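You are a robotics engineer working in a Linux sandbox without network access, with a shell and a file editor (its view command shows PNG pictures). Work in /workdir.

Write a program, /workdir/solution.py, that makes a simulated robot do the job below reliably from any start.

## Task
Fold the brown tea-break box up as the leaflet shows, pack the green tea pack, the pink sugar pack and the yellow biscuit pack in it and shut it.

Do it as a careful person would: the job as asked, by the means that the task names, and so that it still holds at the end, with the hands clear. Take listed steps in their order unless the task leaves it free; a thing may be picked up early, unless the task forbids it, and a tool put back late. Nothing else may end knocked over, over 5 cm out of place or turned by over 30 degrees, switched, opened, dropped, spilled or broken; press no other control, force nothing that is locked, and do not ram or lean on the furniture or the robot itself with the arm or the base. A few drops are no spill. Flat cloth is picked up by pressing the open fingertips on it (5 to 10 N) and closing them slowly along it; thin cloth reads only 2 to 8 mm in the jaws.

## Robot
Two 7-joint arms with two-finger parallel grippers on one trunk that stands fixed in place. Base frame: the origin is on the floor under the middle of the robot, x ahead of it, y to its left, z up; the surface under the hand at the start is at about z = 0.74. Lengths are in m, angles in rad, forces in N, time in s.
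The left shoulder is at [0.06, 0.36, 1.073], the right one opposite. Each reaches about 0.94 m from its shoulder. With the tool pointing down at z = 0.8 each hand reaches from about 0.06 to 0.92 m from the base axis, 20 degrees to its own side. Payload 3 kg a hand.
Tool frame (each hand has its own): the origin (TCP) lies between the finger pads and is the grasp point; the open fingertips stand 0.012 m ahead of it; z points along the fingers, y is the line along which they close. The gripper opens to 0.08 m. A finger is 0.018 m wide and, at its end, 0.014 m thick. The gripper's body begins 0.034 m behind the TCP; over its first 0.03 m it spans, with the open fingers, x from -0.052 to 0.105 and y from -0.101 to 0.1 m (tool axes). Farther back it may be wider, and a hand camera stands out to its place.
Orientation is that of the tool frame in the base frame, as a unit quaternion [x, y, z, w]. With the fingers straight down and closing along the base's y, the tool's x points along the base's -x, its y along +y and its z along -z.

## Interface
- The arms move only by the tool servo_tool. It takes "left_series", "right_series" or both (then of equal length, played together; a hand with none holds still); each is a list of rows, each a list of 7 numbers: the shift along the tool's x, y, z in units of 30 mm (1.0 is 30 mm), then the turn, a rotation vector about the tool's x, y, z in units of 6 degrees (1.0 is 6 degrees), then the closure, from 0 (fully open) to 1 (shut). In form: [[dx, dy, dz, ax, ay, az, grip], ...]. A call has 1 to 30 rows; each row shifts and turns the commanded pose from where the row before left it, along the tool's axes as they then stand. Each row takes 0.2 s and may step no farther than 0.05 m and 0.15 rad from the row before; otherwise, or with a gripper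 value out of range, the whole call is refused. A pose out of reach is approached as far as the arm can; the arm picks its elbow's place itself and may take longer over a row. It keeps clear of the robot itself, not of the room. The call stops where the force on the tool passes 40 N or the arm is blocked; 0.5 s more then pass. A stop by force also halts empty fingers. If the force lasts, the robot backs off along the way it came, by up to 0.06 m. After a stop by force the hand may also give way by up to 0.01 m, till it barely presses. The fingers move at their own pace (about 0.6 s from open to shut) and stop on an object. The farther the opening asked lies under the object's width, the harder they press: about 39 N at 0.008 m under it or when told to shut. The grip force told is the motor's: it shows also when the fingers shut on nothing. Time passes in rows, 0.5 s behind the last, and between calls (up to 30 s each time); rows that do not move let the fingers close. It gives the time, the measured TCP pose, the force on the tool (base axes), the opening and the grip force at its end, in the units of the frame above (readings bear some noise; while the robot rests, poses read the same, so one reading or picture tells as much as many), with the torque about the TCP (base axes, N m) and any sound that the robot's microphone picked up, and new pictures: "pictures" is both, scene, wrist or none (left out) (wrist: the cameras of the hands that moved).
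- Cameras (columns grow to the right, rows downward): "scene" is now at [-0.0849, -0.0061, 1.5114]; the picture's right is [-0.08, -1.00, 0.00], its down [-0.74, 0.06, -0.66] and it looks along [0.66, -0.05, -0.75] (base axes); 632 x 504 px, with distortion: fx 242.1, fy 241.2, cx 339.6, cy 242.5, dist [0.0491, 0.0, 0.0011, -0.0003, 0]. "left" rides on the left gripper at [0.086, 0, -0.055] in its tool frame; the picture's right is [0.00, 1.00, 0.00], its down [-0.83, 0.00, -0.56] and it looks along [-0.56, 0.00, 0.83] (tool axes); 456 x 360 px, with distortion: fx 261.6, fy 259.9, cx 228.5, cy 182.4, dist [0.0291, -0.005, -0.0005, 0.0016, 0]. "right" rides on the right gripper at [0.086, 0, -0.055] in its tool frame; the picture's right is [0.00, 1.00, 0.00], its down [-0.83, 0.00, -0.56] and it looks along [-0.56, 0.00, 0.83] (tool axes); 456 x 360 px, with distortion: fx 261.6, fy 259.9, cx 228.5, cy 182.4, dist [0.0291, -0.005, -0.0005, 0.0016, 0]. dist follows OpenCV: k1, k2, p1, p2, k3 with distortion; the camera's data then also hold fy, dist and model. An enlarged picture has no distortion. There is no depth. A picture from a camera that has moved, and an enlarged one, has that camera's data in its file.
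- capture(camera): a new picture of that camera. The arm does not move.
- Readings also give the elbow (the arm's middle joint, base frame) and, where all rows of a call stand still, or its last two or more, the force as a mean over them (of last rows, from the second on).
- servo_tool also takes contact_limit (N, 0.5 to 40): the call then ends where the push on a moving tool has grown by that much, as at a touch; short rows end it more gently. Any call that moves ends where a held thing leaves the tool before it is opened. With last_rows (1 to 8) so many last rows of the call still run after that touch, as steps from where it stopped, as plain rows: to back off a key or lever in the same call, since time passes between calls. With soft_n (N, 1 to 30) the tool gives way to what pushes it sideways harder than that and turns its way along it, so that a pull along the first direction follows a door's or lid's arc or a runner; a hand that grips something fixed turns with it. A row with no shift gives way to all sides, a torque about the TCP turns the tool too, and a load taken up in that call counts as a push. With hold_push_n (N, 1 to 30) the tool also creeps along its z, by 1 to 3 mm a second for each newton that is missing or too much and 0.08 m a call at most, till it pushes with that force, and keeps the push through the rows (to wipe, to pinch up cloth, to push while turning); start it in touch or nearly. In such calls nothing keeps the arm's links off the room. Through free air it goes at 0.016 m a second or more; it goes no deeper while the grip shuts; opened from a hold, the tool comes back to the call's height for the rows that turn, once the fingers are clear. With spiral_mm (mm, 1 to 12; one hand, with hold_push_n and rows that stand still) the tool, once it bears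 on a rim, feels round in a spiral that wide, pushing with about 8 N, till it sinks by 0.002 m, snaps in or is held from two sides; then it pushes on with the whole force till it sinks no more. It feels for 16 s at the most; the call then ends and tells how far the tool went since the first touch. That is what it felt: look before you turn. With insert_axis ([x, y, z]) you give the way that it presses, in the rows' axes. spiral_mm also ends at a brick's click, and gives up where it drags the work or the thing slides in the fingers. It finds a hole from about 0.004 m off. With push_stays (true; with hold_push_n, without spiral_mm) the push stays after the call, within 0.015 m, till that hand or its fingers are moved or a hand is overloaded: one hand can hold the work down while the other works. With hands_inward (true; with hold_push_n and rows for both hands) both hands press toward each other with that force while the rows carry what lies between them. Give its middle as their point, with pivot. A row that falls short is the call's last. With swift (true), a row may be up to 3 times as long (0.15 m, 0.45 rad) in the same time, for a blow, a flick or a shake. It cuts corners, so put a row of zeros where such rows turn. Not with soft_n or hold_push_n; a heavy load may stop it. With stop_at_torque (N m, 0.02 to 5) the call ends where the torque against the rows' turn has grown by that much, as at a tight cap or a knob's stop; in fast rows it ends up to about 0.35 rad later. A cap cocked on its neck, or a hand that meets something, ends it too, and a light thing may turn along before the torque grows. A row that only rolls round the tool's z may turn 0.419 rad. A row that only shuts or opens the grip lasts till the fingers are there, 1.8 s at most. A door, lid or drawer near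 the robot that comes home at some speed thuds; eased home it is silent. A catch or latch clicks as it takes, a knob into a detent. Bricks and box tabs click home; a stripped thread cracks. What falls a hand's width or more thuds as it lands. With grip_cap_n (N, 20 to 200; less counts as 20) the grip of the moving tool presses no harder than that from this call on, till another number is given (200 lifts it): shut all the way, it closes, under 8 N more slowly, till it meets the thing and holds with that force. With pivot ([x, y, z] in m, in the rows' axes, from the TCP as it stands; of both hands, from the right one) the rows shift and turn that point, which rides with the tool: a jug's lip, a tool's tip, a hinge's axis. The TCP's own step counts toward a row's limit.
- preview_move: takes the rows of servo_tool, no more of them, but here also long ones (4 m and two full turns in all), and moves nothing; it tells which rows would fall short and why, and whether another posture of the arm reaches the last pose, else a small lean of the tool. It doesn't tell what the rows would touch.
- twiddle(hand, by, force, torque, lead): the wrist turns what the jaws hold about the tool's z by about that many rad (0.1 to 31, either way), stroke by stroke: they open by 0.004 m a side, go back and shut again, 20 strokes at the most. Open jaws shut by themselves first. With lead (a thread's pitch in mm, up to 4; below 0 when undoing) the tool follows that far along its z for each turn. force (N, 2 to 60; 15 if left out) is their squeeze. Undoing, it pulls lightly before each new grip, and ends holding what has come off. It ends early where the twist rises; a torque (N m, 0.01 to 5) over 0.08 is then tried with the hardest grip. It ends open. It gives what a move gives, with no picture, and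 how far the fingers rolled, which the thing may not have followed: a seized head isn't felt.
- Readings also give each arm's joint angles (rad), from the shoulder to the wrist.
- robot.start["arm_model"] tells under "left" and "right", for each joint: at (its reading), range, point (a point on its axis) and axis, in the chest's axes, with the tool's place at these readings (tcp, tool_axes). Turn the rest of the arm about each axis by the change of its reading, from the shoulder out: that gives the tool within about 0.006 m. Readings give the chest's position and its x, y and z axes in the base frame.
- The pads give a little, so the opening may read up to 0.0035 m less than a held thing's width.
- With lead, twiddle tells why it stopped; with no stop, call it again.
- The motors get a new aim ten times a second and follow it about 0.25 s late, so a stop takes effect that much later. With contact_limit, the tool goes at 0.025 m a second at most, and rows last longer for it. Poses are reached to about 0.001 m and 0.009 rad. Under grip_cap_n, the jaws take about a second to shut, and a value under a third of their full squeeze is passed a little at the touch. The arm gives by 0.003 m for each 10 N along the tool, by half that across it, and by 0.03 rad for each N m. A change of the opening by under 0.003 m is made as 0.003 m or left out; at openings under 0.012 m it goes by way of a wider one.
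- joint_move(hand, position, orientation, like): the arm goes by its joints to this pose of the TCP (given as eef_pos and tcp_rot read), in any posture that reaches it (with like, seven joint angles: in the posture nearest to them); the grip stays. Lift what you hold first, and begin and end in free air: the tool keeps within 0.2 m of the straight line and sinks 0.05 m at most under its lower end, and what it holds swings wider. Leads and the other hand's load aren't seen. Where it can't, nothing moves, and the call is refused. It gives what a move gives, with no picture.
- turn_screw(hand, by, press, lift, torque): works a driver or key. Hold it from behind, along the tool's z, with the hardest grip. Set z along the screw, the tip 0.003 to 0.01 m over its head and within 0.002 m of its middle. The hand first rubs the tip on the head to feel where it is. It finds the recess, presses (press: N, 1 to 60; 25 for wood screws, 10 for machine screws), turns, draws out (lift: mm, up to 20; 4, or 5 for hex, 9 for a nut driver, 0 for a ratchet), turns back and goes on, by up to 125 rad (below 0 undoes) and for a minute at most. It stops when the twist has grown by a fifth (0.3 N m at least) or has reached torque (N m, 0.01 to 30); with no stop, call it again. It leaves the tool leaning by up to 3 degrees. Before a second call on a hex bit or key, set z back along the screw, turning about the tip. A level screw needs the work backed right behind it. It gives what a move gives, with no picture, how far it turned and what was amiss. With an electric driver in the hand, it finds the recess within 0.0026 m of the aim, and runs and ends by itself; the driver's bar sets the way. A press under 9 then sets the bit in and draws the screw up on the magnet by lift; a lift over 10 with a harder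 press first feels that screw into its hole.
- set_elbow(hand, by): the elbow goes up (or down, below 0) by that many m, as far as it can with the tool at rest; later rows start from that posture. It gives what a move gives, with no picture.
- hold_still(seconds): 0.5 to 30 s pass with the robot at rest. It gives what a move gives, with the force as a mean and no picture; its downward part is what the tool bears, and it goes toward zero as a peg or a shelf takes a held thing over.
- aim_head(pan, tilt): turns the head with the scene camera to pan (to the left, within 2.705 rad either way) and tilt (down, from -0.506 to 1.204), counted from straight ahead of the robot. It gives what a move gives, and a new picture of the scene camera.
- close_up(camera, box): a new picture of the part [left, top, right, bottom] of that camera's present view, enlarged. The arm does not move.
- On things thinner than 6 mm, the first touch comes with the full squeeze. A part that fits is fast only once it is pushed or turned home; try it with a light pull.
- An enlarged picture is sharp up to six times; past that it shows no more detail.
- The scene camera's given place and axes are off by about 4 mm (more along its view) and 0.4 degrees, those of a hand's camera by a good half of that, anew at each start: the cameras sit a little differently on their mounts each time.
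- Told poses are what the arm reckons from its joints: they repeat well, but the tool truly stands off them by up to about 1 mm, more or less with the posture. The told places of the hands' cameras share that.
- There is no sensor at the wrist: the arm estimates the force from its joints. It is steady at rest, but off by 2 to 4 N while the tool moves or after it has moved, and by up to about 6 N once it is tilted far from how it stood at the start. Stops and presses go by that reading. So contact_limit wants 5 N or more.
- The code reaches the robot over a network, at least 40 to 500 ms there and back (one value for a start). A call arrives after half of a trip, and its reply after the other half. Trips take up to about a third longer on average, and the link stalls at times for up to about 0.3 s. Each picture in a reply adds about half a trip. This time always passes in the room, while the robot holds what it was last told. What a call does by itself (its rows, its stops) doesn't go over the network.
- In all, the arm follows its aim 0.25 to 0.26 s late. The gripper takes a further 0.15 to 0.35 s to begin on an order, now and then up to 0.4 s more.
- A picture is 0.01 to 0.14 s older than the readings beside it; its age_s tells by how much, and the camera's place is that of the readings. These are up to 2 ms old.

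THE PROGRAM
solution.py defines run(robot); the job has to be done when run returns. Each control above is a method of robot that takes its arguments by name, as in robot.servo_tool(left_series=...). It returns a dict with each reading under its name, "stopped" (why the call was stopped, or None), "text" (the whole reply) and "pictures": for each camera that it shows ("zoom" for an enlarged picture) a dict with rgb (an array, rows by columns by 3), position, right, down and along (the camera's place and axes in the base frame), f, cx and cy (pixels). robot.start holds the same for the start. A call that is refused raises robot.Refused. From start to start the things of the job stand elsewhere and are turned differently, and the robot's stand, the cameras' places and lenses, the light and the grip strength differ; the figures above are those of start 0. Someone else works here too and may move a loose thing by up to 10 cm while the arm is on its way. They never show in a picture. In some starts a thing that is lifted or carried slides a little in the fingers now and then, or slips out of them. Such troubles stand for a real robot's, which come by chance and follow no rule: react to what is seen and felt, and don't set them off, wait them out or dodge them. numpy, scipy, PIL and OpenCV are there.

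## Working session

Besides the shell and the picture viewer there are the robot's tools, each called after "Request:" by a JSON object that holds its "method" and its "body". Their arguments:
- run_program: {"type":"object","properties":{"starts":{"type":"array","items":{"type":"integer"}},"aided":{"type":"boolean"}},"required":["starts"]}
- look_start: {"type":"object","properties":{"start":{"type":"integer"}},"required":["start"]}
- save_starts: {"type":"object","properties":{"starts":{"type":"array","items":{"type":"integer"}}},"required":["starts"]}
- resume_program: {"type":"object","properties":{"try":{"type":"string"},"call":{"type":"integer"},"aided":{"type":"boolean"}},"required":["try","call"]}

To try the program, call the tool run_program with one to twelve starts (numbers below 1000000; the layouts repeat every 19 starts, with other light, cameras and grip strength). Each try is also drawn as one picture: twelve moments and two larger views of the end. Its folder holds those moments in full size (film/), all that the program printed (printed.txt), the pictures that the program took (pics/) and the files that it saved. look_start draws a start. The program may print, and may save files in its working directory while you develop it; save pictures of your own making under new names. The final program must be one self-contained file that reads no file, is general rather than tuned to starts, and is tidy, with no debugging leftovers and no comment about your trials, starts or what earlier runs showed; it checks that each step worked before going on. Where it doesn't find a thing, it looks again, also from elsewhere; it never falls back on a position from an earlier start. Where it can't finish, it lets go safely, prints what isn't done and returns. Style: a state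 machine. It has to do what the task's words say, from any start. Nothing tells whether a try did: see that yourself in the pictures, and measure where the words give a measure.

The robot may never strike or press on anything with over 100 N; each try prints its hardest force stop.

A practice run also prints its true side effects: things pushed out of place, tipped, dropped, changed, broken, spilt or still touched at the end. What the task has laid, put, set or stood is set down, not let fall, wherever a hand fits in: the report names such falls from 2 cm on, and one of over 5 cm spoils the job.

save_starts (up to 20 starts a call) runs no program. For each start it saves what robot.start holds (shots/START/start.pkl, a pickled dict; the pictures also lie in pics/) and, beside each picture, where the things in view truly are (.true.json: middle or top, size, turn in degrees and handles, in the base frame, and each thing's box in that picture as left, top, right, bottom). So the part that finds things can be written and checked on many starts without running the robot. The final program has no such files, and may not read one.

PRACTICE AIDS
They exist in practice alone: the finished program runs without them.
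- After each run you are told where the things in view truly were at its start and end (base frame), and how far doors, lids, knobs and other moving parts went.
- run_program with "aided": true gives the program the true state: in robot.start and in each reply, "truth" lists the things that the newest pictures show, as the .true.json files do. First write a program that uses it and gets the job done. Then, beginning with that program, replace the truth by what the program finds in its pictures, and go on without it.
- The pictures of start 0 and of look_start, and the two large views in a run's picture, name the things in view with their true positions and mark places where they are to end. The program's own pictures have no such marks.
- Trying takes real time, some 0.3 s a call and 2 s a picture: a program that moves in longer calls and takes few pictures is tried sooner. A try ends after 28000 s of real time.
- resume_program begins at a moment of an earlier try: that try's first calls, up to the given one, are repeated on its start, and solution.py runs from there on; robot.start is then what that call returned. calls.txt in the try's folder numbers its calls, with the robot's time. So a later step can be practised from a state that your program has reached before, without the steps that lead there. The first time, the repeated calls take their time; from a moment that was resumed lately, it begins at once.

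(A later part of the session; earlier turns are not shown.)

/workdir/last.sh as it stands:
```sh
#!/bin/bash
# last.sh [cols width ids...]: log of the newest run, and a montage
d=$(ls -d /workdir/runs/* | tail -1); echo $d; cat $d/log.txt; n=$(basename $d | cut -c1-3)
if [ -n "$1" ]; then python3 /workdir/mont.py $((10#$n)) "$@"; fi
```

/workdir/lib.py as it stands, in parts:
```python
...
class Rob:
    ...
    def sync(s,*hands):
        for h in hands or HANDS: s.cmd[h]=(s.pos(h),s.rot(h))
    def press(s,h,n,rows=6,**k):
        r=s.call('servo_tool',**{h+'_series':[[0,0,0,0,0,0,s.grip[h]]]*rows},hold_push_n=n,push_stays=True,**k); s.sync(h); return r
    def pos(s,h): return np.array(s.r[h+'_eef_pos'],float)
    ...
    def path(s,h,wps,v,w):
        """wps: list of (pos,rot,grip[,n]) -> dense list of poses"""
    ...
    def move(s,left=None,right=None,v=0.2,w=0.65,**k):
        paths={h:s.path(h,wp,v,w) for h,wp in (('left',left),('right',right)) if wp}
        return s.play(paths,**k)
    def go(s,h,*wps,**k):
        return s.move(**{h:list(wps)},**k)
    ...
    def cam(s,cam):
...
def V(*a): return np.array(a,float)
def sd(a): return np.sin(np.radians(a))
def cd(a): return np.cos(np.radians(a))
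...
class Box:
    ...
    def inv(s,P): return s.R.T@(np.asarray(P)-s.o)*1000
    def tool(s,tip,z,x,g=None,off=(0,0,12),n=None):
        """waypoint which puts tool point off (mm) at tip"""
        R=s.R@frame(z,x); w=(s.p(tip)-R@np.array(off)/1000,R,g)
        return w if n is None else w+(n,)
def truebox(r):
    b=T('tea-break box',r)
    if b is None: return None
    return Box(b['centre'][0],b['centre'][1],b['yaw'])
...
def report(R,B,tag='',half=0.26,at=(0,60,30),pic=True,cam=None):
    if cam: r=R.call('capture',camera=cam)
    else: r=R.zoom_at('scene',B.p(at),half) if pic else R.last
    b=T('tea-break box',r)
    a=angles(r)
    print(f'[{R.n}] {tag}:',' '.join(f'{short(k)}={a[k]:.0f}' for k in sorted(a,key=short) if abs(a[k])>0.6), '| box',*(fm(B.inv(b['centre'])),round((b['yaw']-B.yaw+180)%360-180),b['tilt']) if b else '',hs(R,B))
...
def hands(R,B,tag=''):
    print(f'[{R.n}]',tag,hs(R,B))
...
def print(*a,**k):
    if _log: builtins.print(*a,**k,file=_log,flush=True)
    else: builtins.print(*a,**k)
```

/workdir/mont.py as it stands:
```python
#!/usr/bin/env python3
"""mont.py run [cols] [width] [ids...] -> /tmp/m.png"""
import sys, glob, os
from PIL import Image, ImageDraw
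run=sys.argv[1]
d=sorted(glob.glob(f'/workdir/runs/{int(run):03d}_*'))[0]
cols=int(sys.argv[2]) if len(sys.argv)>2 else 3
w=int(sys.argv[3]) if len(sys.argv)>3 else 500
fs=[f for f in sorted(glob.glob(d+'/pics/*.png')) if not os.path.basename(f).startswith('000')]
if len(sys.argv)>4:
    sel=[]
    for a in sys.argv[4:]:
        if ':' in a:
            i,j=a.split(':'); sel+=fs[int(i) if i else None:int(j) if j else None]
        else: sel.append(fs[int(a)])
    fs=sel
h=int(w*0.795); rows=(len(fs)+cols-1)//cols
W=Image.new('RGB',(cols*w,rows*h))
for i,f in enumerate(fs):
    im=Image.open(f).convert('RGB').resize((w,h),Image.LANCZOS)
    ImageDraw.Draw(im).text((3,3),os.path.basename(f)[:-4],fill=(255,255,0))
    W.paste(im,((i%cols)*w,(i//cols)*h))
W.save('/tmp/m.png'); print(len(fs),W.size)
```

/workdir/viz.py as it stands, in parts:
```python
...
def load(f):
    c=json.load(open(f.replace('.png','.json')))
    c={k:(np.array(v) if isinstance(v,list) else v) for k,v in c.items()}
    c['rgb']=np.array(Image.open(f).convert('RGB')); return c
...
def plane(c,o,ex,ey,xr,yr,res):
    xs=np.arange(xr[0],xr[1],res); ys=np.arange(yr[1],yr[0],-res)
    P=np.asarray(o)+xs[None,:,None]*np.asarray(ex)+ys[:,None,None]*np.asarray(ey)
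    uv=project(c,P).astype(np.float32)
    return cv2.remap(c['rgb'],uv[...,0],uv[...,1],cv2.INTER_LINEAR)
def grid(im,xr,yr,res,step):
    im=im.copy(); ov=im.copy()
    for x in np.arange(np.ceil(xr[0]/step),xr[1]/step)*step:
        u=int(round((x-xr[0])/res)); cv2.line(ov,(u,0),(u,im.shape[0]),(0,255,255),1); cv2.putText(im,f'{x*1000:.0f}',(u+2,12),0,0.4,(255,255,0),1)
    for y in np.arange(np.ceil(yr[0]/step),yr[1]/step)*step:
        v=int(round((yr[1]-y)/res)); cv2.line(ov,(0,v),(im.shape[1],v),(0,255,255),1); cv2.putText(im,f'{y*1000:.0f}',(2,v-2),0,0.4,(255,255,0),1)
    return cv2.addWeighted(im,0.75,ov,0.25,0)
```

View /workdir/start0/pics/000_scene.png

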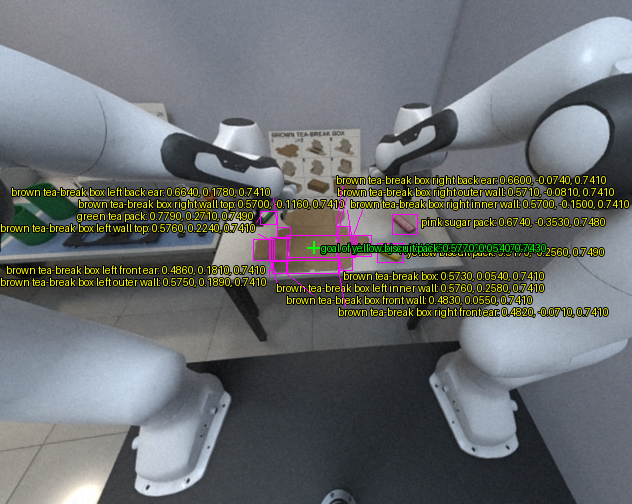

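```bash
cd /workdir; ls runs/013_start1 runs/013_start1/* | head -60; cat runs/012_start1/log.txt; cat runs/013_start1/log.txt; cat runs/013_start1/calls.txt; cat shots/1/pics/000_scene.true.json | python3 -c "
import json,sys
d=json.load(sys.stdin)
for t in (d if isinstance(d,list) else d.get('things',d)): print(t)" | head -40
```

```text
runs/013_start1/calls.txt
runs/013_start1/film.png
runs/013_start1/log.txt
runs/013_start1/printed.txt
runs/013_start1/solution.py

runs/013_start1:
calls.txt
film
film.png
log.txt
pics
printed.txt
solution.py

runs/013_start1/film:
00_0s.png
01_5s.png
02_5s.png
03_10s.png
04_15s.png
05_15s.png
06_21s.png
07_21s.png
08_27s.png
09_34s.png
10_34s.png
11_34s.png

runs/013_start1/pics:
035_right.json
035_right.png
[5] open25 -15:  | box (1,-6,1) 0 0 | l(0.7,48.6,3.0) F(-1,5,14) g79.2 | r(200.0,-50.3,249.7) F(1,-1,1)
  STOPPED: stopped in row 1 (left hand): the force on the tool passed its limit at 40 N (the readings are from after the stop); the commanded pose is now the mea
[8] open25 fast back:  | box (1,-6,2) 0 0 | l(-0.2,59.3,29.4) F(-1,-1,-1) g79.9 | r(200.2,-50.2,249.6) F(-1,-2,1)
[12] closed20 -15:  | box (2,-14,1) 0 0 | l(0.5,49.5,3.3) F(-2,4,11) | r(200.2,-50.4,249.7) F(-1,-2,0)
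  STOPPED: stopped in row 1 (left hand): the force on the tool passed its limit at 40 N (the readings are from after the stop); the commanded pose is now the mea
[15] closed20 fast back:  | box (3,-10,1) 0 0 | l(0.1,60.2,29.6) F(-1,-1,-0) | r(200.3,-50.2,249.6) F(0,-1,-0)
[19] tilt25 -15:  | box (3,-17,2) 0 0 | l(7.1,49.4,6.8) F(-1,3,17) | r(200.2,-50.4,249.7) F(1,-0,-0)
  STOPPED: stopped in row 1 (left hand): the force on the tool passed its limit at 40 N (the readings are from after the stop); the commanded pose is now the mea
[22] tilt25 fast back:  | box (5,-16,1) 0 0 | l(7.3,59.7,31.8) F(0,-2,-2) | r(200.2,-50.3,249.6) F(0,-0,0)
[24]  | l(-31.5,25.8,5.2) F(-3,-6,17) | r(36.5,-142.1,2.4) F(-0,-0,1)
[25] preload | l(-31.5,26.8,5.2) F(-2,-2,16) | r(36.7,-132.9,1.8) F(1,-5,2)
[26] 20 | l(-31.4,27.0,5.3) F(-1,-2,15) | r(36.0,-128.1,21.7) F(-0,-2,-0)
[28] 50:  | box (0,2,1) 1 0 | l(-31.4,27.0,5.2) F(-1,-2,15) | r(36.7,-110.2,44.8) F(1,-2,-0)
[1] preload | l(-31.8,27.8,5.5) F(-2,-1,14) | r(38.0,-130.8,1.4) F(2,-7,2)
[2] 20 | l(-31.9,29.0,5.5) F(-3,3,14) | r(38.8,-126.4,17.5) F(5,-9,-2)
  STOPPED: stopped in row 6 (left hand): the force on the tool passed its limit at 40 N (the readings are from after the stop); the commanded pose is now the mea
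[4] 50: F=13 | box (-2,12,1) 3 0 | l(-32.7,30.2,6.3) F(-1,-3,3) | r(38.6,-112.6,38.0) F(-0,-1,1)
1 1.9 s servo_tool
2 5.1 s servo_tool
3 7.1 s servo_tool
4 8.5 s servo_tool
5 8.6 s capture
6 9.5 s servo_tool
7 10.3 s servo_tool
8 10.4 s capture
9 12.2 s servo_tool
10 14.0 s servo_tool
11 15.4 s servo_tool
12 15.5 s capture
13 16.6 s servo_tool
14 17.3 s servo_tool
15 17.4 s capture
16 19.1 s servo_tool
17 20.6 s servo_tool
18 22.0 s servo_tool
19 22.1 s capture
20 23.1 s servo_tool
21 23.9 s servo_tool
22 24.0 s capture
23 27.4 s servo_tool
24 29.2 s servo_tool
25 30.6 s servo_tool
26 32.0 s servo_tool
27 33.9 s servo_tool
28 34.0 s capture
{'name': 'brown tea-break box', 'centre': [0.456, 0.022, 0.741], 'size': [0.206, 0.118, 0.003], 'yaw': -88.0, 'tilt': 0, 'foot_top_z': [0.74, 0.743], 'box': [282, 260, 358, 300]}
{'name': 'green tea pack', 'centre': [0.764, 0.262, 0.749], 'size': [0.1, 0.056, 0.018], 'yaw': 165.0, 'tilt': 0, 'foot_top_z': [0.74, 0.758], 'box': [233, 195, 260, 219]}
{'name': 'brown tea-break box inside', 'top': [0.46, 0.022, 0.743], 'size': [0.162, 0.091], 'yaw': -88.0}
{'name': 'pink sugar pack', 'centre': [0.527, -0.311, 0.748], 'size': [0.105, 0.045, 0.017], 'yaw': -104.0, 'tilt': 0, 'foot_top_z': [0.74, 0.757], 'box': [411, 243, 449, 263]}
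{'name': 'yellow biscuit pack', 'centre': [0.62, -0.225, 0.749], 'size': [0.09, 0.05, 0.018], 'yaw': 92.0, 'tilt': 0, 'foot_top_z': [0.74, 0.758], 'box': [381, 224, 412, 240]}
{'name': 'brown tea-break box right lid wing', 'centre': [0.639, -0.088, 0.741], 'handles': [[0.652, -0.111, 0.741]], 'moves': 'turns', 'axis': [-1.0, -0.03, 0.0], 'pivot': [0.636, -0.065, 0.741], 'now': 0.0, 'shut_open': [90.0, 0.0], 'box': [344, 220, 363, 244]}
{'name': 'brown tea-break box right inner wall', 'centre': [0.462, -0.182, 0.741], 'handles': [[0.463, -0.206, 0.741]], 'moves': 'turns', 'axis': [-1.0, -0.03, 0.0], 'pivot': [0.461, -0.151, 0.741], 'now': 0.0, 'shut_open': [90.0, 0.0], 'box': [377, 259, 405, 292]}
{'name': 'brown tea-break box right back ear', 'centre': [0.549, -0.102, 0.741], 'handles': [[0.546, -0.123, 0.741]], 'moves': 'turns', 'axis': [-1.0, -0.03, 0.0], 'pivot': [0.55, -0.076, 0.741], 'now': 0.0, 'shut_open': [90.0, 0.0], 'box': [349, 245, 370, 260]}
{'name': 'brown tea-break box left back ear', 'centre': [0.541, 0.15, 0.741], 'handles': [[0.537, 0.171, 0.741]], 'moves': 'turns', 'axis': [1.0, 0.03, 0.0], 'pivot': [0.544, 0.124, 0.741], 'now': 0.0, 'shut_open': [90.0, 0.0], 'box': [265, 249, 284, 266]}
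{'name': 'brown tea-break box right wall top', 'centre': [0.461, -0.148, 0.741], 'moves': 'turns', 'axis': [-1.0, -0.03, 0.0], 'pivot': [0.461, -0.145, 0.741], 'now': 0.0, 'shut_open': [90.0, 0.0], 'box': [374, 259, 383, 292]}
{'name': 'brown tea-break box left lid wing', 'centre': [0.633, 0.142, 0.741], 'handles': [[0.644, 0.165, 0.741]], 'moves': 'turns', 'axis': [1.0, 0.03, 0.0], 'pivot': [0.631, 0.119, 0.741], 'now': 0.0, 'shut_open': [90.0, 0.0], 'box': [270, 224, 288, 248]}
{'name': 'brown tea-break box left outer wall', 'centre': [0.452, 0.157, 0.741], 'moves': 'turns', 'axis': [1.0, 0.03, 0.0], 'pivot': [0.453, 0.125, 0.741], 'now': -0.0, 'shut_open': [90.0, 0.0], 'box': [257, 265, 283, 302]}
{'name': 'brown tea-break box left wall top', 'centre': [0.451, 0.191, 0.741], 'moves': 'turns', 'axis': [1.0, 0.03, 0.0], 'pivot': [0.451, 0.188, 0.741], 'now': 0.0, 'shut_open': [90.0, 0.0], 'box': [255, 267, 261, 301]}
{'name': 'brown tea-break box back wall', 'centre': [0.547, 0.024, 0.741], 'moves': 'turns', 'axis': [0.03, -1.0, 0.0], 'pivot': [0.515, 0.023, 0.741], 'now': -0.0, 'shut_open': [90.0, 0.0], 'box': [284, 244, 352, 265]}
{'name': 'brown tea-break box right outer wall', 'centre': [0.46, -0.113, 0.741], 'moves': 'turns', 'axis': [-1.0, -0.03, 0.0], 'pivot': [0.459, -0.082, 0.741], 'now': -0.0, 'shut_open': [90.0, 0.0], 'box': [353, 258, 381, 294]}
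{'name': 'brown tea-break box left inner wall', 'centre': [0.45, 0.226, 0.741], 'handles': [[0.449, 0.249, 0.741]], 'moves': 'turns', 'axis': [1.0, 0.03, 0.0], 'pivot': [0.451, 0.195, 0.741], 'now': 0.0, 'shut_open': [90.0, 0.0], 'box': [232, 267, 259, 302]}
```

```bash
cd /workdir; cat > tops.py <<'E'
import sys
from viz import *
ims=[]
for k in map(int,sys.argv[1:]):
    c=load(f'shots/{k}/pics/000_scene.png')
    im=plane(c,[0,0,0.74],[0,-1,0],[1,0,0],(-0.65,0.65),(0.1,1.15),0.0026)
    im=grid(im,(-0.65,0.65),(0.1,1.15),0.0026,0.2); cv2.putText(im,str(k),(440,30),0,1,(255,0,0),2); ims.append(im)
while len(ims)%3: ims.append(ims[0]*0)
Image.fromarray(np.vstack([np.hstack(ims[i:i+3]) for i in range(0,len(ims),3)])).save('/tmp/m.png')
E
python3 tops.py 2 16 12 5 17 10
```

```text
(no output)
```

View /tmp/m.png

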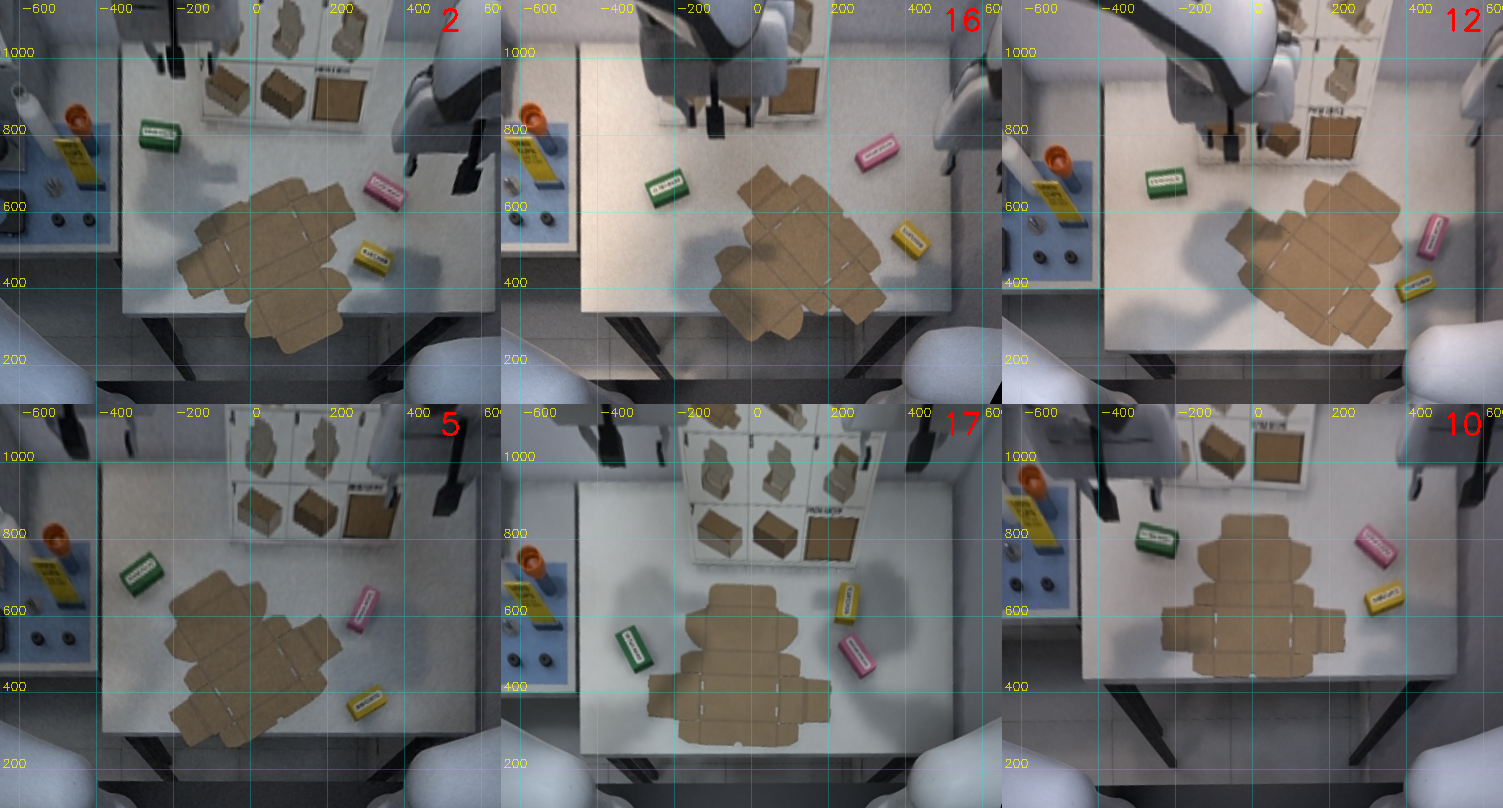

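```bash
cd /workdir; cat > solution.py <<'E'
import sys; sys.path.insert(0,'/workdir')
from lib import *
def run(robot):
    R=Rob(robot); R.cam('scene')
    B=truebox(robot.start)
    def P(z): return B.tool((-40,0,z),V(sd(15),0,-cd(15)),V(-1,0,0),0,off=(7,0,11.5))
    def E(y,zz): return B.tool((45,y,zz),V(-sd(20),0,-cd(20)),V(1,0,0),1,off=(8,-14,11))
    R.move(left=[P(80),P(8)],right=[E(-128,100),E(-128,10)])
    R.move(left=[P(-2)],right=[E(-124,0.3)],v=0.03); hands(R,B,'pin')
    def rep(tag): report(R,B,tag,cam='right')
    R.go('right',E(-124,0.3)+(4,),hold_push_n=6,insert_axis=[0,-1,0]); R.sync('right'); hands(R,B,'push'); print(R.last['text'][-300:])
    y=B.inv(R.pos('right'))[1]+14
    R.go('right',E(y,10),v=0.01,hold_push_n=6,insert_axis=[0,-1,0]); R.sync('right'); hands(R,B,'push')
    y=B.inv(R.pos('right'))[1]+14
    R.go('right',E(y,25),v=0.01,hold_push_n=6,insert_axis=[0,-1,0]); R.sync('right')
    rep('25')
E
```

```text
(no output)
```

Request:
{"method": "run_program", "body": {"starts": [1], "aided": true}}

```text
start 1: the program ran to its end; ended at 11 s after 6 calls; force stops 1, the hardest at 40 N; side effects: tea mailer is still touched; picture: runs/014_start1/film.png
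truly, at the start (base frame, m): brown tea-break box middle [0.456, 0.022, 0.741], turned -88.0 degrees; green tea pack middle [0.764, 0.262, 0.749], turned 165.0 degrees; brown tea-break box inside top [0.46, 0.022, 0.743], turned -88.0 degrees; pink sugar pack middle [0.527, -0.311, 0.748], turned -104.0 degrees; yellow biscuit pack middle [0.62, -0.225, 0.749], turned 92.0 degrees; brown tea-break box right lid wing middle [0.639, -0.088, 0.741], turned to 0.0 degrees (shut 90.0, open 0.0); brown tea-break box right inner wall middle [0.462, -0.182, 0.741], turned to 0.0 degrees (shut 90.0, open 0.0); brown tea-break box right back ear middle [0.549, -0.102, 0.741], turned to 0.0 degrees (shut 90.0, open 0.0); brown tea-break box left back ear middle [0.541, 0.15, 0.741], turned to 0.0 degrees (shut 90.0, open 0.0); brown tea-break box right wall top middle [0.461, -0.148, 0.741], turned to 0.0 degrees (shut 90.0, open 0.0); brown tea-break box left lid wing middle [0.633, 0.142, 0.741], turned to 0.0 degrees (shut 90.0, open 0.0); brown tea-break box left outer wall middle [0.452, 0.157, 0.741], turned to -0.0 degrees (shut 90.0, open 0.0); brown tea-break box left wall top middle [0.451, 0.191, 0.741], turned to 0.0 degrees (shut 90.0, open 0.0); brown tea-break box back wall middle [0.547, 0.024, 0.741], turned to -0.0 degrees (shut 90.0, open 0.0); brown tea-break box right outer wall middle [0.46, -0.113, 0.741], turned to -0.0 degrees (shut 90.0, open 0.0); brown tea-break box left inner wall middle [0.45, 0.226, 0.741], turned to 0.0 degrees (shut 90.0, open 0.0)
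truly, at the end (base frame, m): brown tea-break box middle [0.458, 0.022, 0.741], turned -88.0 degrees; green tea pack middle [0.764, 0.262, 0.749], turned 165.0 degrees; brown tea-break box inside top [0.462, 0.022, 0.743], turned -88.0 degrees; pink sugar pack middle [0.527, -0.311, 0.748], turned -104.0 degrees; yellow biscuit pack middle [0.62, -0.225, 0.749], turned 92.0 degrees; brown tea-break box front wall middle [0.368, 0.019, 0.742], turned to 1.1 degrees (shut 90.0, open 0.0); brown tea-break box right front ear middle [0.374, -0.107, 0.742], turned to 0.0 degrees (shut 90.0, open 0.0); brown tea-break box back wall middle [0.549, 0.026, 0.741], turned to -0.0 degrees (shut 90.0, open 0.0); brown tea-break box left outer wall middle [0.453, 0.157, 0.742], turned to 0.0 degrees (shut 90.0, open 0.0); brown tea-break box left front ear middle [0.364, 0.145, 0.742], turned to 0.0 degrees (shut 90.0, open 0.0); brown tea-break box left back ear middle [0.542, 0.152, 0.742], turned to 0.0 degrees (shut 90.0, open 0.0); brown tea-break box left wall top middle [0.451, 0.192, 0.742], turned to -0.0 degrees (shut 90.0, open 0.0); brown tea-break box right outer wall middle [0.463, -0.113, 0.742], turned to 0.0 degrees (shut 90.0, open 0.0); brown tea-break box left inner wall middle [0.45, 0.226, 0.742], turned to -0.0 degrees (shut 90.0, open 0.0); brown tea-break box right wall top middle [0.465, -0.147, 0.742], turned to -0.0 degrees (shut 90.0, open 0.0); brown tea-break box lid middle [0.637, 0.029, 0.742], turned to 0.0 degrees (shut 90.0, open 0.0)
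truly, parts that move: brown tea-break box right lid wing turns from 90 (shut) to 0 (open) degrees: 0 at the start, 0 to 0 on the way, 0 at the end; brown tea-break box right inner wall turns from 90 (shut) to 0 (open) degrees: 0 at the start, 0 to 0 on the way, 0 at the end; brown tea-break box right back ear turns from 90 (shut) to 0 (open) degrees: 0 at the start, 0 to 0 on the way, 0 at the end; brown tea-break box left back ear turns from 90 (shut) to 0 (open) degrees: 0 at the start, 0 to 0 on the way, 0 at the end; brown tea-break box right wall top turns from 90 (shut) to 0 (open) degrees: 0 at the start, 0 to 0 on the way, -0 at the end; brown tea-break box left lid wing turns from 90 (shut) to 0 (open) degrees: 0 at the start, 0 to 0 on the way, 0 at the end; brown tea-break box left outer wall turns from 90 (shut) to 0 (open) degrees: -0 at the start, -0 to -0 on the way, 0 at the end; brown tea-break box left wall top turns from 90 (shut) to 0 (open) degrees: 0 at the start, 0 to 0 on the way, -0 at the end
```

```bash
cd /workdir; ./last.sh
```

```text
/workdir/runs/014_start1
[2] pin | l(-33.2,0.6,5.4) F(-2,-4,16) g79.6 | r(37.2,-138.4,1.7) F(0,-1,1)
[3] push | l(-33.2,0.6,5.4) F(-2,-4,16) g79.6 | r(37.5,-135.1,1.9) F(1,-4,0)
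: [0.089, 0.644, 0.819, 2.628, 0.763, -0.276, -1.63]
right_elbow: [0.289, -0.279, 1.2922]
right joints allow a turn about the tool's z of: [0.349, -4.014]
chest position: [-0.0004, -0.0001, 1.0731]
chest axes: [[1.0, 0.0, 0.0003], [0.0, 1.0, 0.0], [-0.0003, 0.0, 1.0]]
head pan, tilt: [-0.056, 0.846]
  STOPPED: stopped in row 5 (left hand): the force on the tool passed its limit at 40 N (the readings are from after the stop); the commanded pose is now the mea
[4] push | l(-33.7,1.0,5.8) F(1,-2,0) g79.9 | r(37.0,-134.4,5.8) F(1,-1,1)
[6] 25: F=1 | box (0,2,1) 0 0 | l(-33.8,1.2,5.4) F(-0,-2,1) g79.9 | r(38.0,-122.0,26.7) F(1,-1,1)
```

```bash
cd /workdir; cat > solution.py <<'E'
import sys; sys.path.insert(0,'/workdir')
from lib import *
def run(robot):
    R=Rob(robot); R.cam('scene')
    B=truebox(robot.start)
    def P(z): return B.tool((-40,-5,z),V(sd(15),0,-cd(15)),V(-1,0,0),0,off=(7,0,11.5))
    def E(y,zz): return B.tool((45,y,zz),V(-sd(20),0,-cd(20)),V(1,0,0),1,off=(8,-14,11))
    R.move(left=[P(80),P(8)],right=[E(-128,100),E(-128,10)])
    R.move(left=[P(0)],right=[E(-124,0.3)],v=0.03); hands(R,B,'pin')
    def rep(tag): report(R,B,tag,cam='right')
    R.go('right',E(-118,0.3),v=0.01); rep('in')
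    for k in range(1,22):
        z=k*1.5; a=np.degrees(np.arcsin(z/61.5))
        R.go('right',E(-59-61.5*cd(a)+3.5,0.3+z)); 
        rep(f'{z} ({a:.0f})')
        if R.last['stopped']: break
E
```

```text
(no output)
```

Request:
{"method": "run_program", "body": {"starts": [1], "aided": true}}

```text
start 1: the program ran to its end; ended at 26 s after 46 calls; force stops 0; side effects: tea mailer is still touched; picture: runs/015_start1/film.png
truly, at the start (base frame, m): brown tea-break box middle [0.456, 0.022, 0.741], turned -88.0 degrees; green tea pack middle [0.764, 0.262, 0.749], turned 165.0 degrees; brown tea-break box inside top [0.46, 0.022, 0.743], turned -88.0 degrees; pink sugar pack middle [0.527, -0.311, 0.748], turned -104.0 degrees; yellow biscuit pack middle [0.62, -0.225, 0.749], turned 92.0 degrees; brown tea-break box right lid wing middle [0.639, -0.088, 0.741], turned to 0.0 degrees (shut 90.0, open 0.0); brown tea-break box right inner wall middle [0.462, -0.182, 0.741], turned to 0.0 degrees (shut 90.0, open 0.0); brown tea-break box right back ear middle [0.549, -0.102, 0.741], turned to 0.0 degrees (shut 90.0, open 0.0); brown tea-break box left back ear middle [0.541, 0.15, 0.741], turned to 0.0 degrees (shut 90.0, open 0.0); brown tea-break box right wall top middle [0.461, -0.148, 0.741], turned to 0.0 degrees (shut 90.0, open 0.0); brown tea-break box left lid wing middle [0.633, 0.142, 0.741], turned to 0.0 degrees (shut 90.0, open 0.0); brown tea-break box left outer wall middle [0.452, 0.157, 0.741], turned to -0.0 degrees (shut 90.0, open 0.0); brown tea-break box left wall top middle [0.451, 0.191, 0.741], turned to 0.0 degrees (shut 90.0, open 0.0); brown tea-break box back wall middle [0.547, 0.024, 0.741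], turned to -0.0 degrees (shut 90.0, open 0.0); brown tea-break box right outer wall middle [0.46, -0.113, 0.741], turned to -0.0 degrees (shut 90.0, open 0.0); brown tea-break box left inner wall middle [0.45, 0.226, 0.741], turned to 0.0 degrees (shut 90.0, open 0.0)
truly, at the end (base frame, m): brown tea-break box middle [0.461, 0.022, 0.741], turned -88.0 degrees; green tea pack middle [0.764, 0.262, 0.749], turned 165.0 degrees; brown tea-break box inside top [0.465, 0.022, 0.743], turned -88.0 degrees; pink sugar pack middle [0.527, -0.311, 0.748], turned -104.0 degrees; yellow biscuit pack middle [0.62, -0.225, 0.749], turned 92.0 degrees; brown tea-break box front wall middle [0.37, 0.019, 0.742], turned to 0.0 degrees (shut 90.0, open 0.0); brown tea-break box left outer wall middle [0.456, 0.157, 0.741], turned to 0.0 degrees (shut 90.0, open 0.0); brown tea-break box right front ear middle [0.376, -0.107, 0.742], turned to -0.0 degrees (shut 90.0, open 0.0); brown tea-break box back wall middle [0.551, 0.025, 0.741], turned to -0.0 degrees (shut 90.0, open 0.0); brown tea-break box left front ear middle [0.367, 0.145, 0.742], turned to 0.0 degrees (shut 90.0, open 0.0); brown tea-break box left back ear middle [0.545, 0.151, 0.742], turned to 0.0 degrees (shut 90.0, open 0.0); brown tea-break box left wall top middle [0.454, 0.192, 0.741], turned to -0.0 degrees (shut 90.0, open 0.0); brown tea-break box right outer wall middle [0.466, -0.113, 0.742], turned to 0.0 degrees (shut 90.0, open 0.0); brown tea-break box left inner wall middle [0.453, 0.226, 0.741], turned to -0.0 degrees (shut 90.0, open 0.0); brown tea-break box right wall top middle [0.467, -0.148, 0.742], turned to -0.0 degrees (shut 90.0, open 0.0); brown tea-break box right back ear middle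 [0.554, -0.101, 0.741], turned to 0.0 degrees (shut 90.0, open 0.0)
truly, parts that move: brown tea-break box right lid wing turns from 90 (shut) to 0 (open) degrees: 0 at the start, 0 to 0 on the way, 0 at the end; brown tea-break box right inner wall turns from 90 (shut) to 0 (open) degrees: 0 at the start, 0 to 0 on the way, 0 at the end; brown tea-break box right back ear turns from 90 (shut) to 0 (open) degrees: 0 at the start, 0 to 0 on the way, 0 at the end; brown tea-break box left back ear turns from 90 (shut) to 0 (open) degrees: 0 at the start, 0 to 0 on the way, 0 at the end; brown tea-break box right wall top turns from 90 (shut) to 0 (open) degrees: 0 at the start, 0 to 0 on the way, -0 at the end; brown tea-break box left lid wing turns from 90 (shut) to 0 (open) degrees: 0 at the start, 0 to 0 on the way, 0 at the end; brown tea-break box left outer wall turns from 90 (shut) to 0 (open) degrees: -0 at the start, -0 to -0 on the way, 0 at the end; brown tea-break box left wall top turns from 90 (shut) to 0 (open) degrees: 0 at the start, 0 to 0 on the way, -0 at the end
```

```bash
cd /workdir; ./last.sh
```

```text
/workdir/runs/015_start1
[2] pin | l(-32.3,-4.9,5.5) F(1,-4,11) g79.9 | r(37.5,-138.7,1.9) F(0,-0,1)
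  STOPPED: stopped in row 3 (left hand): the arm was blocked (hand on something outside); the commanded pose is now the measured one
[4] in:  | box (0,0,1) 0 0 | l(-32.2,-5.1,5.7) F(-1,-2,1) g79.9 | r(37.0,-136.2,2.1) F(-0,-1,0)
[6] 1.5 (1):  | box (0,4,2) 0 0 | l(-32.3,-4.9,5.7) F(-1,-2,0) g79.9 | r(36.9,-131.0,3.0) F(0,-3,0)
[8] 3.0 (3):  | box (0,4,1) 0 0 | l(-32.3,-5.0,5.7) F(-1,-2,1) g79.9 | r(36.9,-131.1,4.7) F(-0,-1,-0)
[10] 4.5 (4):  | box (0,4,1) 0 0 | l(-32.3,-4.9,5.7) F(-1,-2,1) g79.9 | r(37.0,-131.0,6.1) F(0,-1,-1)
[12] 6.0 (6):  | box (0,4,1) 0 0 | l(-32.3,-4.9,5.7) F(-2,-3,3) g79.9 | r(37.0,-130.8,7.8) F(0,-1,0)
[14] 7.5 (7):  | box (0,4,1) 0 0 | l(-32.3,-5.0,5.7) F(-1,-2,1) g79.9 | r(37.3,-130.7,9.3) F(0,-0,0)
[16] 9.0 (8):  | box (0,4,1) 0 0 | l(-32.3,-4.9,5.7) F(-1,-2,1) g79.9 | r(37.2,-129.7,10.8) F(1,-0,1)
[18] 10.5 (10):  | box (0,4,1) 0 0 | l(-32.3,-4.9,5.7) F(-1,-3,1) g79.9 | r(37.2,-130.2,12.1) F(-1,-1,1)
[20] 12.0 (11):  | box (0,5,1) 0 0 | l(-32.3,-5.0,5.7) F(-1,-2,0) g79.9 | r(37.3,-130.2,13.6) F(-1,-2,0)
[22] 13.5 (13):  | box (0,5,1) 0 0 | l(-32.3,-5.0,5.7) F(-1,-2,1) g79.9 | r(37.4,-129.8,15.6) F(-1,-1,1)
[24] 15.0 (14):  | box (0,5,1) 0 0 | l(-32.3,-4.9,5.7) F(-1,-2,0) g79.9 | r(37.8,-129.4,16.5) F(0,-1,1)
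[26] 16.5 (16):  | box (0,5,1) 0 0 | l(-32.3,-4.9,5.7) F(-0,-2,0) g79.9 | r(36.5,-129.0,17.9) F(-0,-2,0)
[28] 18.0 (17):  | box (0,5,1) 0 0 | l(-32.3,-5.0,5.7) F(-0,-2,-0) g79.9 | r(37.4,-128.5,19.4) F(-1,-1,1)
[30] 19.5 (18):  | box (0,5,1) 0 0 | l(-32.3,-4.9,5.7) F(-0,-2,1) g79.9 | r(37.1,-128.1,20.9) F(0,-1,1)
[32] 21.0 (20):  | box (0,5,1) 0 0 | l(-32.3,-4.9,5.7) F(-1,-2,0) g79.9 | r(37.5,-127.0,23.1) F(-0,0,0)
[34] 22.5 (21):  | box (0,5,1) 0 0 | l(-32.3,-5.0,5.7) F(-1,-2,0) g79.9 | r(37.6,-127.2,24.0) F(0,1,-0)
[36] 24.0 (23):  | box (0,5,1) 0 0 | l(-32.3,-5.0,5.7) F(-1,-2,-0) g79.9 | r(37.4,-126.3,25.7) F(0,1,-1)
[38] 25.5 (24):  | box (0,5,1) 0 0 | l(-32.3,-5.0,5.7) F(-1,-2,0) g79.9 | r(37.4,-125.2,26.9) F(1,0,-0)
[40] 27.0 (26):  | box (0,5,1) 0 0 | l(-32.3,-4.9,5.7) F(-1,-2,1) g79.9 | r(37.5,-125.1,28.6) F(0,0,-0)
[42] 28.5 (28):  | box (0,5,1) 0 0 | l(-32.3,-5.0,5.7) F(-1,-2,1) g79.9 | r(37.7,-124.1,29.7) F(-0,-0,1)
[44] 30.0 (29):  | box (0,5,1) 0 0 | l(-32.3,-5.0,5.7) F(-0,-2,0) g79.9 | r(36.6,-123.2,31.5) F(0,-2,-0)
[46] 31.5 (31):  | box (0,5,1) 0 0 | l(-32.3,-5.0,5.7) F(-1,-2,0) g79.9 | r(36.9,-122.1,32.6) F(1,-2,-0)
```

```bash
cd /workdir; cat > solution.py <<'E'
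import sys; sys.path.insert(0,'/workdir')
from lib import *
def run(robot):
    R=Rob(robot); R.cam('scene')
    B=truebox(robot.start)
    def E(y,zz,x=45): return B.tool((x,y,zz),V(-sd(20),0,-cd(20)),V(1,0,0),1,off=(8,-14,11))
    for lean,g,mode,x in ((15,0,'pos',45),(15,0,'pos',200),(15,0,'stay',45),(0,0,'pos',200),(15,1,'pos',200),(15,1,'stay',200)):
        def P(z): return B.tool((-40,-5,z),V(sd(lean),0,-cd(lean)),V(-1,0,0),g,off=(7,0,11.5 if lean else 12))
        R.move(left=[P(40),P(8)],right=[E(-128,60,x),E(-128,10,x)])
        if mode=='pos': R.move(left=[P(-1)],v=0.03)
        else:
            R.move(left=[P(3.5)],v=0.03); R.press('left',12)
        hands(R,B,f'pin {lean} {g} {mode} {x}')
        for k in range(2):
            R.go('right',E(-128,30,x),E(-128,10,x),v=0.01); hands(R,B)
            if R.last['stopped']: print(R.last['stopped']); break
E
```

```text
(no output)
```

Request:
{"method": "run_program", "body": {"starts": [1], "aided": true}}

```text
start 1: the program ran to its end; ended at 77 s after 26 calls; force stops 0; side effects: tea mailer is still touched; picture: runs/016_start1/film.png
truly, at the start (base frame, m): brown tea-break box middle [0.456, 0.022, 0.741], turned -88.0 degrees; green tea pack middle [0.764, 0.262, 0.749], turned 165.0 degrees; brown tea-break box inside top [0.46, 0.022, 0.743], turned -88.0 degrees; pink sugar pack middle [0.527, -0.311, 0.748], turned -104.0 degrees; yellow biscuit pack middle [0.62, -0.225, 0.749], turned 92.0 degrees; brown tea-break box right lid wing middle [0.639, -0.088, 0.741], turned to 0.0 degrees (shut 90.0, open 0.0); brown tea-break box right inner wall middle [0.462, -0.182, 0.741], turned to 0.0 degrees (shut 90.0, open 0.0); brown tea-break box right back ear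 middle [0.549, -0.102, 0.741], turned to 0.0 degrees (shut 90.0, open 0.0); brown tea-break box left back ear middle [0.541, 0.15, 0.741], turned to 0.0 degrees (shut 90.0, open 0.0); brown tea-break box right wall top middle [0.461, -0.148, 0.741], turned to 0.0 degrees (shut 90.0, open 0.0); brown tea-break box left lid wing middle [0.633, 0.142, 0.741], turned to 0.0 degrees (shut 90.0, open 0.0); brown tea-break box left outer wall middle [0.452, 0.157, 0.741], turned to -0.0 degrees (shut 90.0, open 0.0); brown tea-break box left wall top middle [0.451, 0.191, 0.741], turned to 0.0 degrees (shut 90.0, open 0.0); brown tea-break box back wall middle [0.547, 0.024, 0.741], turned to -0.0 degrees (shut 90.0, open 0.0); brown tea-break box right outer wall middle [0.46, -0.113, 0.741], turned to -0.0 degrees (shut 90.0, open 0.0); brown tea-break box left inner wall middle [0.45, 0.226, 0.741], turned to 0.0 degrees (shut 90.0, open 0.0)
truly, at the end (base frame, m): brown tea-break box middle [0.457, 0.021, 0.741], turned -88.0 degrees; green tea pack middle [0.764, 0.262, 0.749], turned 165.0 degrees; brown tea-break box inside top [0.461, 0.021, 0.743], turned -88.0 degrees; pink sugar pack middle [0.527, -0.311, 0.748], turned -104.0 degrees; yellow biscuit pack middle [0.62, -0.225, 0.749], turned 92.0 degrees; brown tea-break box right front ear middle [0.371, -0.108, 0.742], turned to -0.0 degrees (shut 90.0, open 0.0); brown tea-break box front wall middle [0.366, 0.018, 0.742], turned to 0.1 degrees (shut 90.0, open 0.0); brown tea-break box left outer wall middle [0.453, 0.156, 0.742], turned to 0.0 degrees (shut 90.0, open 0.0); brown tea-break box back wall middle [0.547, 0.023, 0.741], turned to 0.0 degrees (shut 90.0, open 0.0); brown tea-break box left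 front ear middle [0.364, 0.144, 0.742], turned to 0.0 degrees (shut 90.0, open 0.0); brown tea-break box left back ear middle [0.542, 0.15, 0.742], turned to 0.0 degrees (shut 90.0, open 0.0); brown tea-break box left wall top middle [0.452, 0.191, 0.742], turned to -0.0 degrees (shut 90.0, open 0.0); brown tea-break box right inner wall middle [0.463, -0.183, 0.742], turned to 0.0 degrees (shut 90.0, open 0.0); brown tea-break box right wall top middle [0.462, -0.149, 0.742], turned to 0.0 degrees (shut 90.0, open 0.0); brown tea-break box right outer wall middle [0.461, -0.114, 0.741], turned to 0.0 degrees (shut 90.0, open 0.0); brown tea-break box left inner wall middle [0.451, 0.225, 0.742], turned to -0.0 degrees (shut 90.0, open 0.0)
truly, parts that move: brown tea-break box right lid wing turns from 90 (shut) to 0 (open) degrees: 0 at the start, 0 to 0 on the way, 0 at the end; brown tea-break box right inner wall turns from 90 (shut) to 0 (open) degrees: 0 at the start, 0 to 0 on the way, 0 at the end; brown tea-break box right back ear turns from 90 (shut) to 0 (open) degrees: 0 at the start, 0 to 0 on the way, 0 at the end; brown tea-break box left back ear turns from 90 (shut) to 0 (open) degrees: 0 at the start, 0 to 0 on the way, 0 at the end; brown tea-break box right wall top turns from 90 (shut) to 0 (open) degrees: 0 at the start, 0 to 0 on the way, 0 at the end; brown tea-break box left lid wing turns from 90 (shut) to 0 (open) degrees: 0 at the start, 0 to 0 on the way, 0 at the end; brown tea-break box left outer wall turns from 90 (shut) to 0 (open) degrees: -0 at the start, -0 to -0 on the way, 0 at the end; brown tea-break box left wall top turns from 90 (shut) to 0 (open) degrees: 0 at the start, 0 to 0 on the way, -0 at the end
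```

```bash
cd /workdir; ./last.sh
```

```text
/workdir/runs/016_start1
[2] pin 15 0 pos 45 | l(-32.6,-5.3,5.5) F(-1,-5,14) g79.9 | r(36.8,-142.4,11.9) F(-0,0,0)
[3]  | l(-32.6,-5.2,5.5) F(-1,-5,15) g79.9 | r(37.3,-142.4,11.7) F(-0,-1,1)
[4]  | l(-32.5,-5.2,5.5) F(-1,-4,14) g79.9 | r(36.9,-142.3,11.5) F(0,-3,2)
[6] pin 15 0 pos 200 | l(-33.0,-5.1,5.2) F(-1,-5,14) g79.9 | r(192.8,-142.8,12.0) F(1,0,-0)
[7]  | l(-32.9,-5.2,5.1) F(-1,-5,14) g79.9 | r(192.2,-142.9,12.2) F(-0,-0,2)
[8]  | l(-32.9,-5.1,5.1) F(-1,-5,14) g79.9 | r(192.1,-142.8,11.8) F(1,-1,1)
[11] pin 15 0 stay 45 | l(-33.3,-4.9,5.4) F(-3,-3,12) g79.9 | r(36.9,-142.6,12.1) F(-0,0,-0)
[12]  | l(-33.2,-4.8,5.4) F(-2,-3,12) g79.9 | r(36.9,-142.0,11.9) F(0,-0,1)
[13]  | l(-33.1,-4.8,5.4) F(-2,-3,12) g79.9 | r(36.6,-142.2,12.5) F(-0,-1,3)
[15] pin 0 0 pos 200 | l(-32.5,-5.1,3.1) F(-5,-6,17) g79.6 | r(192.2,-142.4,12.2) F(1,-1,-0)
[16]  | l(-32.4,-5.0,3.1) F(-5,-6,18) g79.6 | r(192.3,-142.4,12.2) F(1,-0,2)
[17]  | l(-32.3,-4.9,3.1) F(-4,-5,16) g79.6 | r(192.2,-142.2,11.8) F(1,-1,2)
[19] pin 15 1 pos 200 | l(-32.0,-5.2,5.1) F(-3,-7,21) | r(192.4,-142.5,12.4) F(1,-1,2)
[20]  | l(-31.9,-5.0,5.1) F(-3,-7,20) | r(192.3,-142.1,12.3) F(-1,-1,1)
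[21]  | l(-31.9,-4.8,5.1) F(-3,-8,22) | r(192.4,-142.3,12.0) F(2,-0,2)
[24] pin 15 1 stay 200 | l(-32.6,-5.0,5.2) F(-2,-5,13) | r(192.6,-142.3,12.1) F(0,-1,2)
[25]  | l(-32.5,-4.9,5.2) F(-2,-5,12) | r(192.1,-142.1,12.2) F(1,-1,1)
[26]  | l(-32.5,-4.8,5.2) F(-2,-5,13) | r(192.1,-142.0,12.2) F(-0,-2,1)
```

```bash
cd /workdir; cat > solution.py <<'E'
import sys; sys.path.insert(0,'/workdir')
from lib import *
def run(robot):
    R=Rob(robot); R.cam('scene')
    B=truebox(robot.start)
    def E(y,zz,x=45): return B.tool((x,y,zz),V(-sd(20),0,-cd(20)),V(1,0,0),1,off=(8,-14,11))
    for lean,g,mode,x in ((15,0,'pos',45),(15,0,'stay',45),(0,0,'pos',70),(0,0,'stay',70),(15,1,'stay',45)):
        def P(z): return B.tool((-40,-5,z),V(sd(lean),0,-cd(lean)),V(-1,0,0),g,off=(7,0,11.5 if lean else 12))
        R.move(left=[P(40),P(8)],right=[E(-128,30,x),E(-128,10,x)])
        if mode=='pos': R.move(left=[P(0)],right=[E(-124,0.8,x)],v=0.03)
        else:
            R.move(left=[P(3.5)],right=[E(-124,0.8,x)],v=0.03); R.press('left',11)
        hands(R,B,f'pin {lean} {g} {mode} {x}')
        for y in (-121,-119,-117,-115,-113):
            R.go('right',E(y,0.8,x),v=0.01); hands(R,B,y)
            if R.last['stopped']: break
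        R.go('right',E(-126,5,x),v=0.05)
        report(R,B,cam='right'); B=truebox(R.last)
E
```

```text
(no output)
```

Request:
{"method": "run_program", "body": {"starts": [1], "aided": true}}

```text
start 1: the program ran to its end; ended at 44 s after 47 calls; force stops 1, the hardest at 40 N; side effects: tea mailer is still touched; picture: runs/017_start1/film.png
truly, at the start (base frame, m): brown tea-break box middle [0.456, 0.022, 0.741], turned -88.0 degrees; green tea pack middle [0.764, 0.262, 0.749], turned 165.0 degrees; brown tea-break box inside top [0.46, 0.022, 0.743], turned -88.0 degrees; pink sugar pack middle [0.527, -0.311, 0.748], turned -104.0 degrees; yellow biscuit pack middle [0.62, -0.225, 0.749], turned 92.0 degrees; brown tea-break box right lid wing middle [0.639, -0.088, 0.741], turned to 0.0 degrees (shut 90.0, open 0.0); brown tea-break box right inner wall middle [0.462, -0.182, 0.741], turned to 0.0 degrees (shut 90.0, open 0.0); brown tea-break box right back ear middle [0.549, -0.102, 0.741], turned to 0.0 degrees (shut 90.0, open 0.0); brown tea-break box left back ear middle [0.541, 0.15, 0.741], turned to 0.0 degrees (shut 90.0, open 0.0); brown tea-break box right wall top middle [0.461, -0.148, 0.741], turned to 0.0 degrees (shut 90.0, open 0.0); brown tea-break box left lid wing middle [0.633, 0.142, 0.741], turned to 0.0 degrees (shut 90.0, open 0.0); brown tea-break box left outer wall middle [0.452, 0.157, 0.741], turned to -0.0 degrees (shut 90.0, open 0.0); brown tea-break box left wall top middle [0.451, 0.191, 0.741], turned to 0.0 degrees (shut 90.0, open 0.0); brown tea-break box back wall middle [0.547, 0.024, 0.741], turned to -0.0 degrees (shut 90.0, open 0.0); brown tea-break box right outer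 wall middle [0.46, -0.113, 0.741], turned to -0.0 degrees (shut 90.0, open 0.0); brown tea-break box left inner wall middle [0.45, 0.226, 0.741], turned to 0.0 degrees (shut 90.0, open 0.0)
truly, at the end (base frame, m): brown tea-break box middle [0.461, 0.022, 0.741], turned -88.0 degrees; green tea pack middle [0.764, 0.262, 0.749], turned 165.0 degrees; brown tea-break box inside top [0.465, 0.022, 0.743], turned -88.0 degrees; pink sugar pack middle [0.527, -0.311, 0.748], turned -104.0 degrees; yellow biscuit pack middle [0.62, -0.225, 0.749], turned 92.0 degrees; brown tea-break box front wall middle [0.371, 0.018, 0.742], turned to 0.0 degrees (shut 90.0, open 0.0); brown tea-break box left outer wall middle [0.455, 0.157, 0.742], turned to 0.0 degrees (shut 90.0, open 0.0); brown tea-break box right front ear middle [0.377, -0.108, 0.742], turned to 0.0 degrees (shut 90.0, open 0.0); brown tea-break box back wall middle [0.551, 0.025, 0.741], turned to 0.0 degrees (shut 90.0, open 0.0); brown tea-break box left front ear middle [0.366, 0.144, 0.742], turned to 0.0 degrees (shut 90.0, open 0.0); brown tea-break box left back ear middle [0.545, 0.151, 0.742], turned to 0.0 degrees (shut 90.0, open 0.0); brown tea-break box left wall top middle [0.454, 0.191, 0.742], turned to -0.0 degrees (shut 90.0, open 0.0); brown tea-break box left inner wall middle [0.452, 0.226, 0.742], turned to -0.0 degrees (shut 90.0, open 0.0); brown tea-break box right outer wall middle [0.466, -0.113, 0.742], turned to 0.0 degrees (shut 90.0, open 0.0); brown tea-break box lid middle [0.64, 0.029, 0.741], turned to -0.0 degrees (shut 90.0, open 0.0); brown tea-break box right back ear middle [0.555, -0.101, 0.742], turned to 0.0 degrees (shut 90.0, open 0.0)
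truly, parts that move: brown tea-break box right lid wing turns from 90 (shut) to 0 (open) degrees: 0 at the start, 0 to 0 on the way, 0 at the end; brown tea-break box right inner wall turns from 90 (shut) to 0 (open) degrees: 0 at the start, 0 to 0 on the way, 0 at the end; brown tea-break box right back ear turns from 90 (shut) to 0 (open) degrees: 0 at the start, 0 to 0 on the way, 0 at the end; brown tea-break box left back ear turns from 90 (shut) to 0 (open) degrees: 0 at the start, 0 to 0 on the way, 0 at the end; brown tea-break box right wall top turns from 90 (shut) to 0 (open) degrees: 0 at the start, 0 to 0 on the way, -0 at the end; brown tea-break box left lid wing turns from 90 (shut) to 0 (open) degrees: 0 at the start, 0 to 0 on the way, 0 at the end; brown tea-break box left outer wall turns from 90 (shut) to 0 (open) degrees: -0 at the start, -0 to -0 on the way, 0 at the end; brown tea-break box left wall top turns from 90 (shut) to 0 (open) degrees: 0 at the start, 0 to 0 on the way, -0 at the end
```

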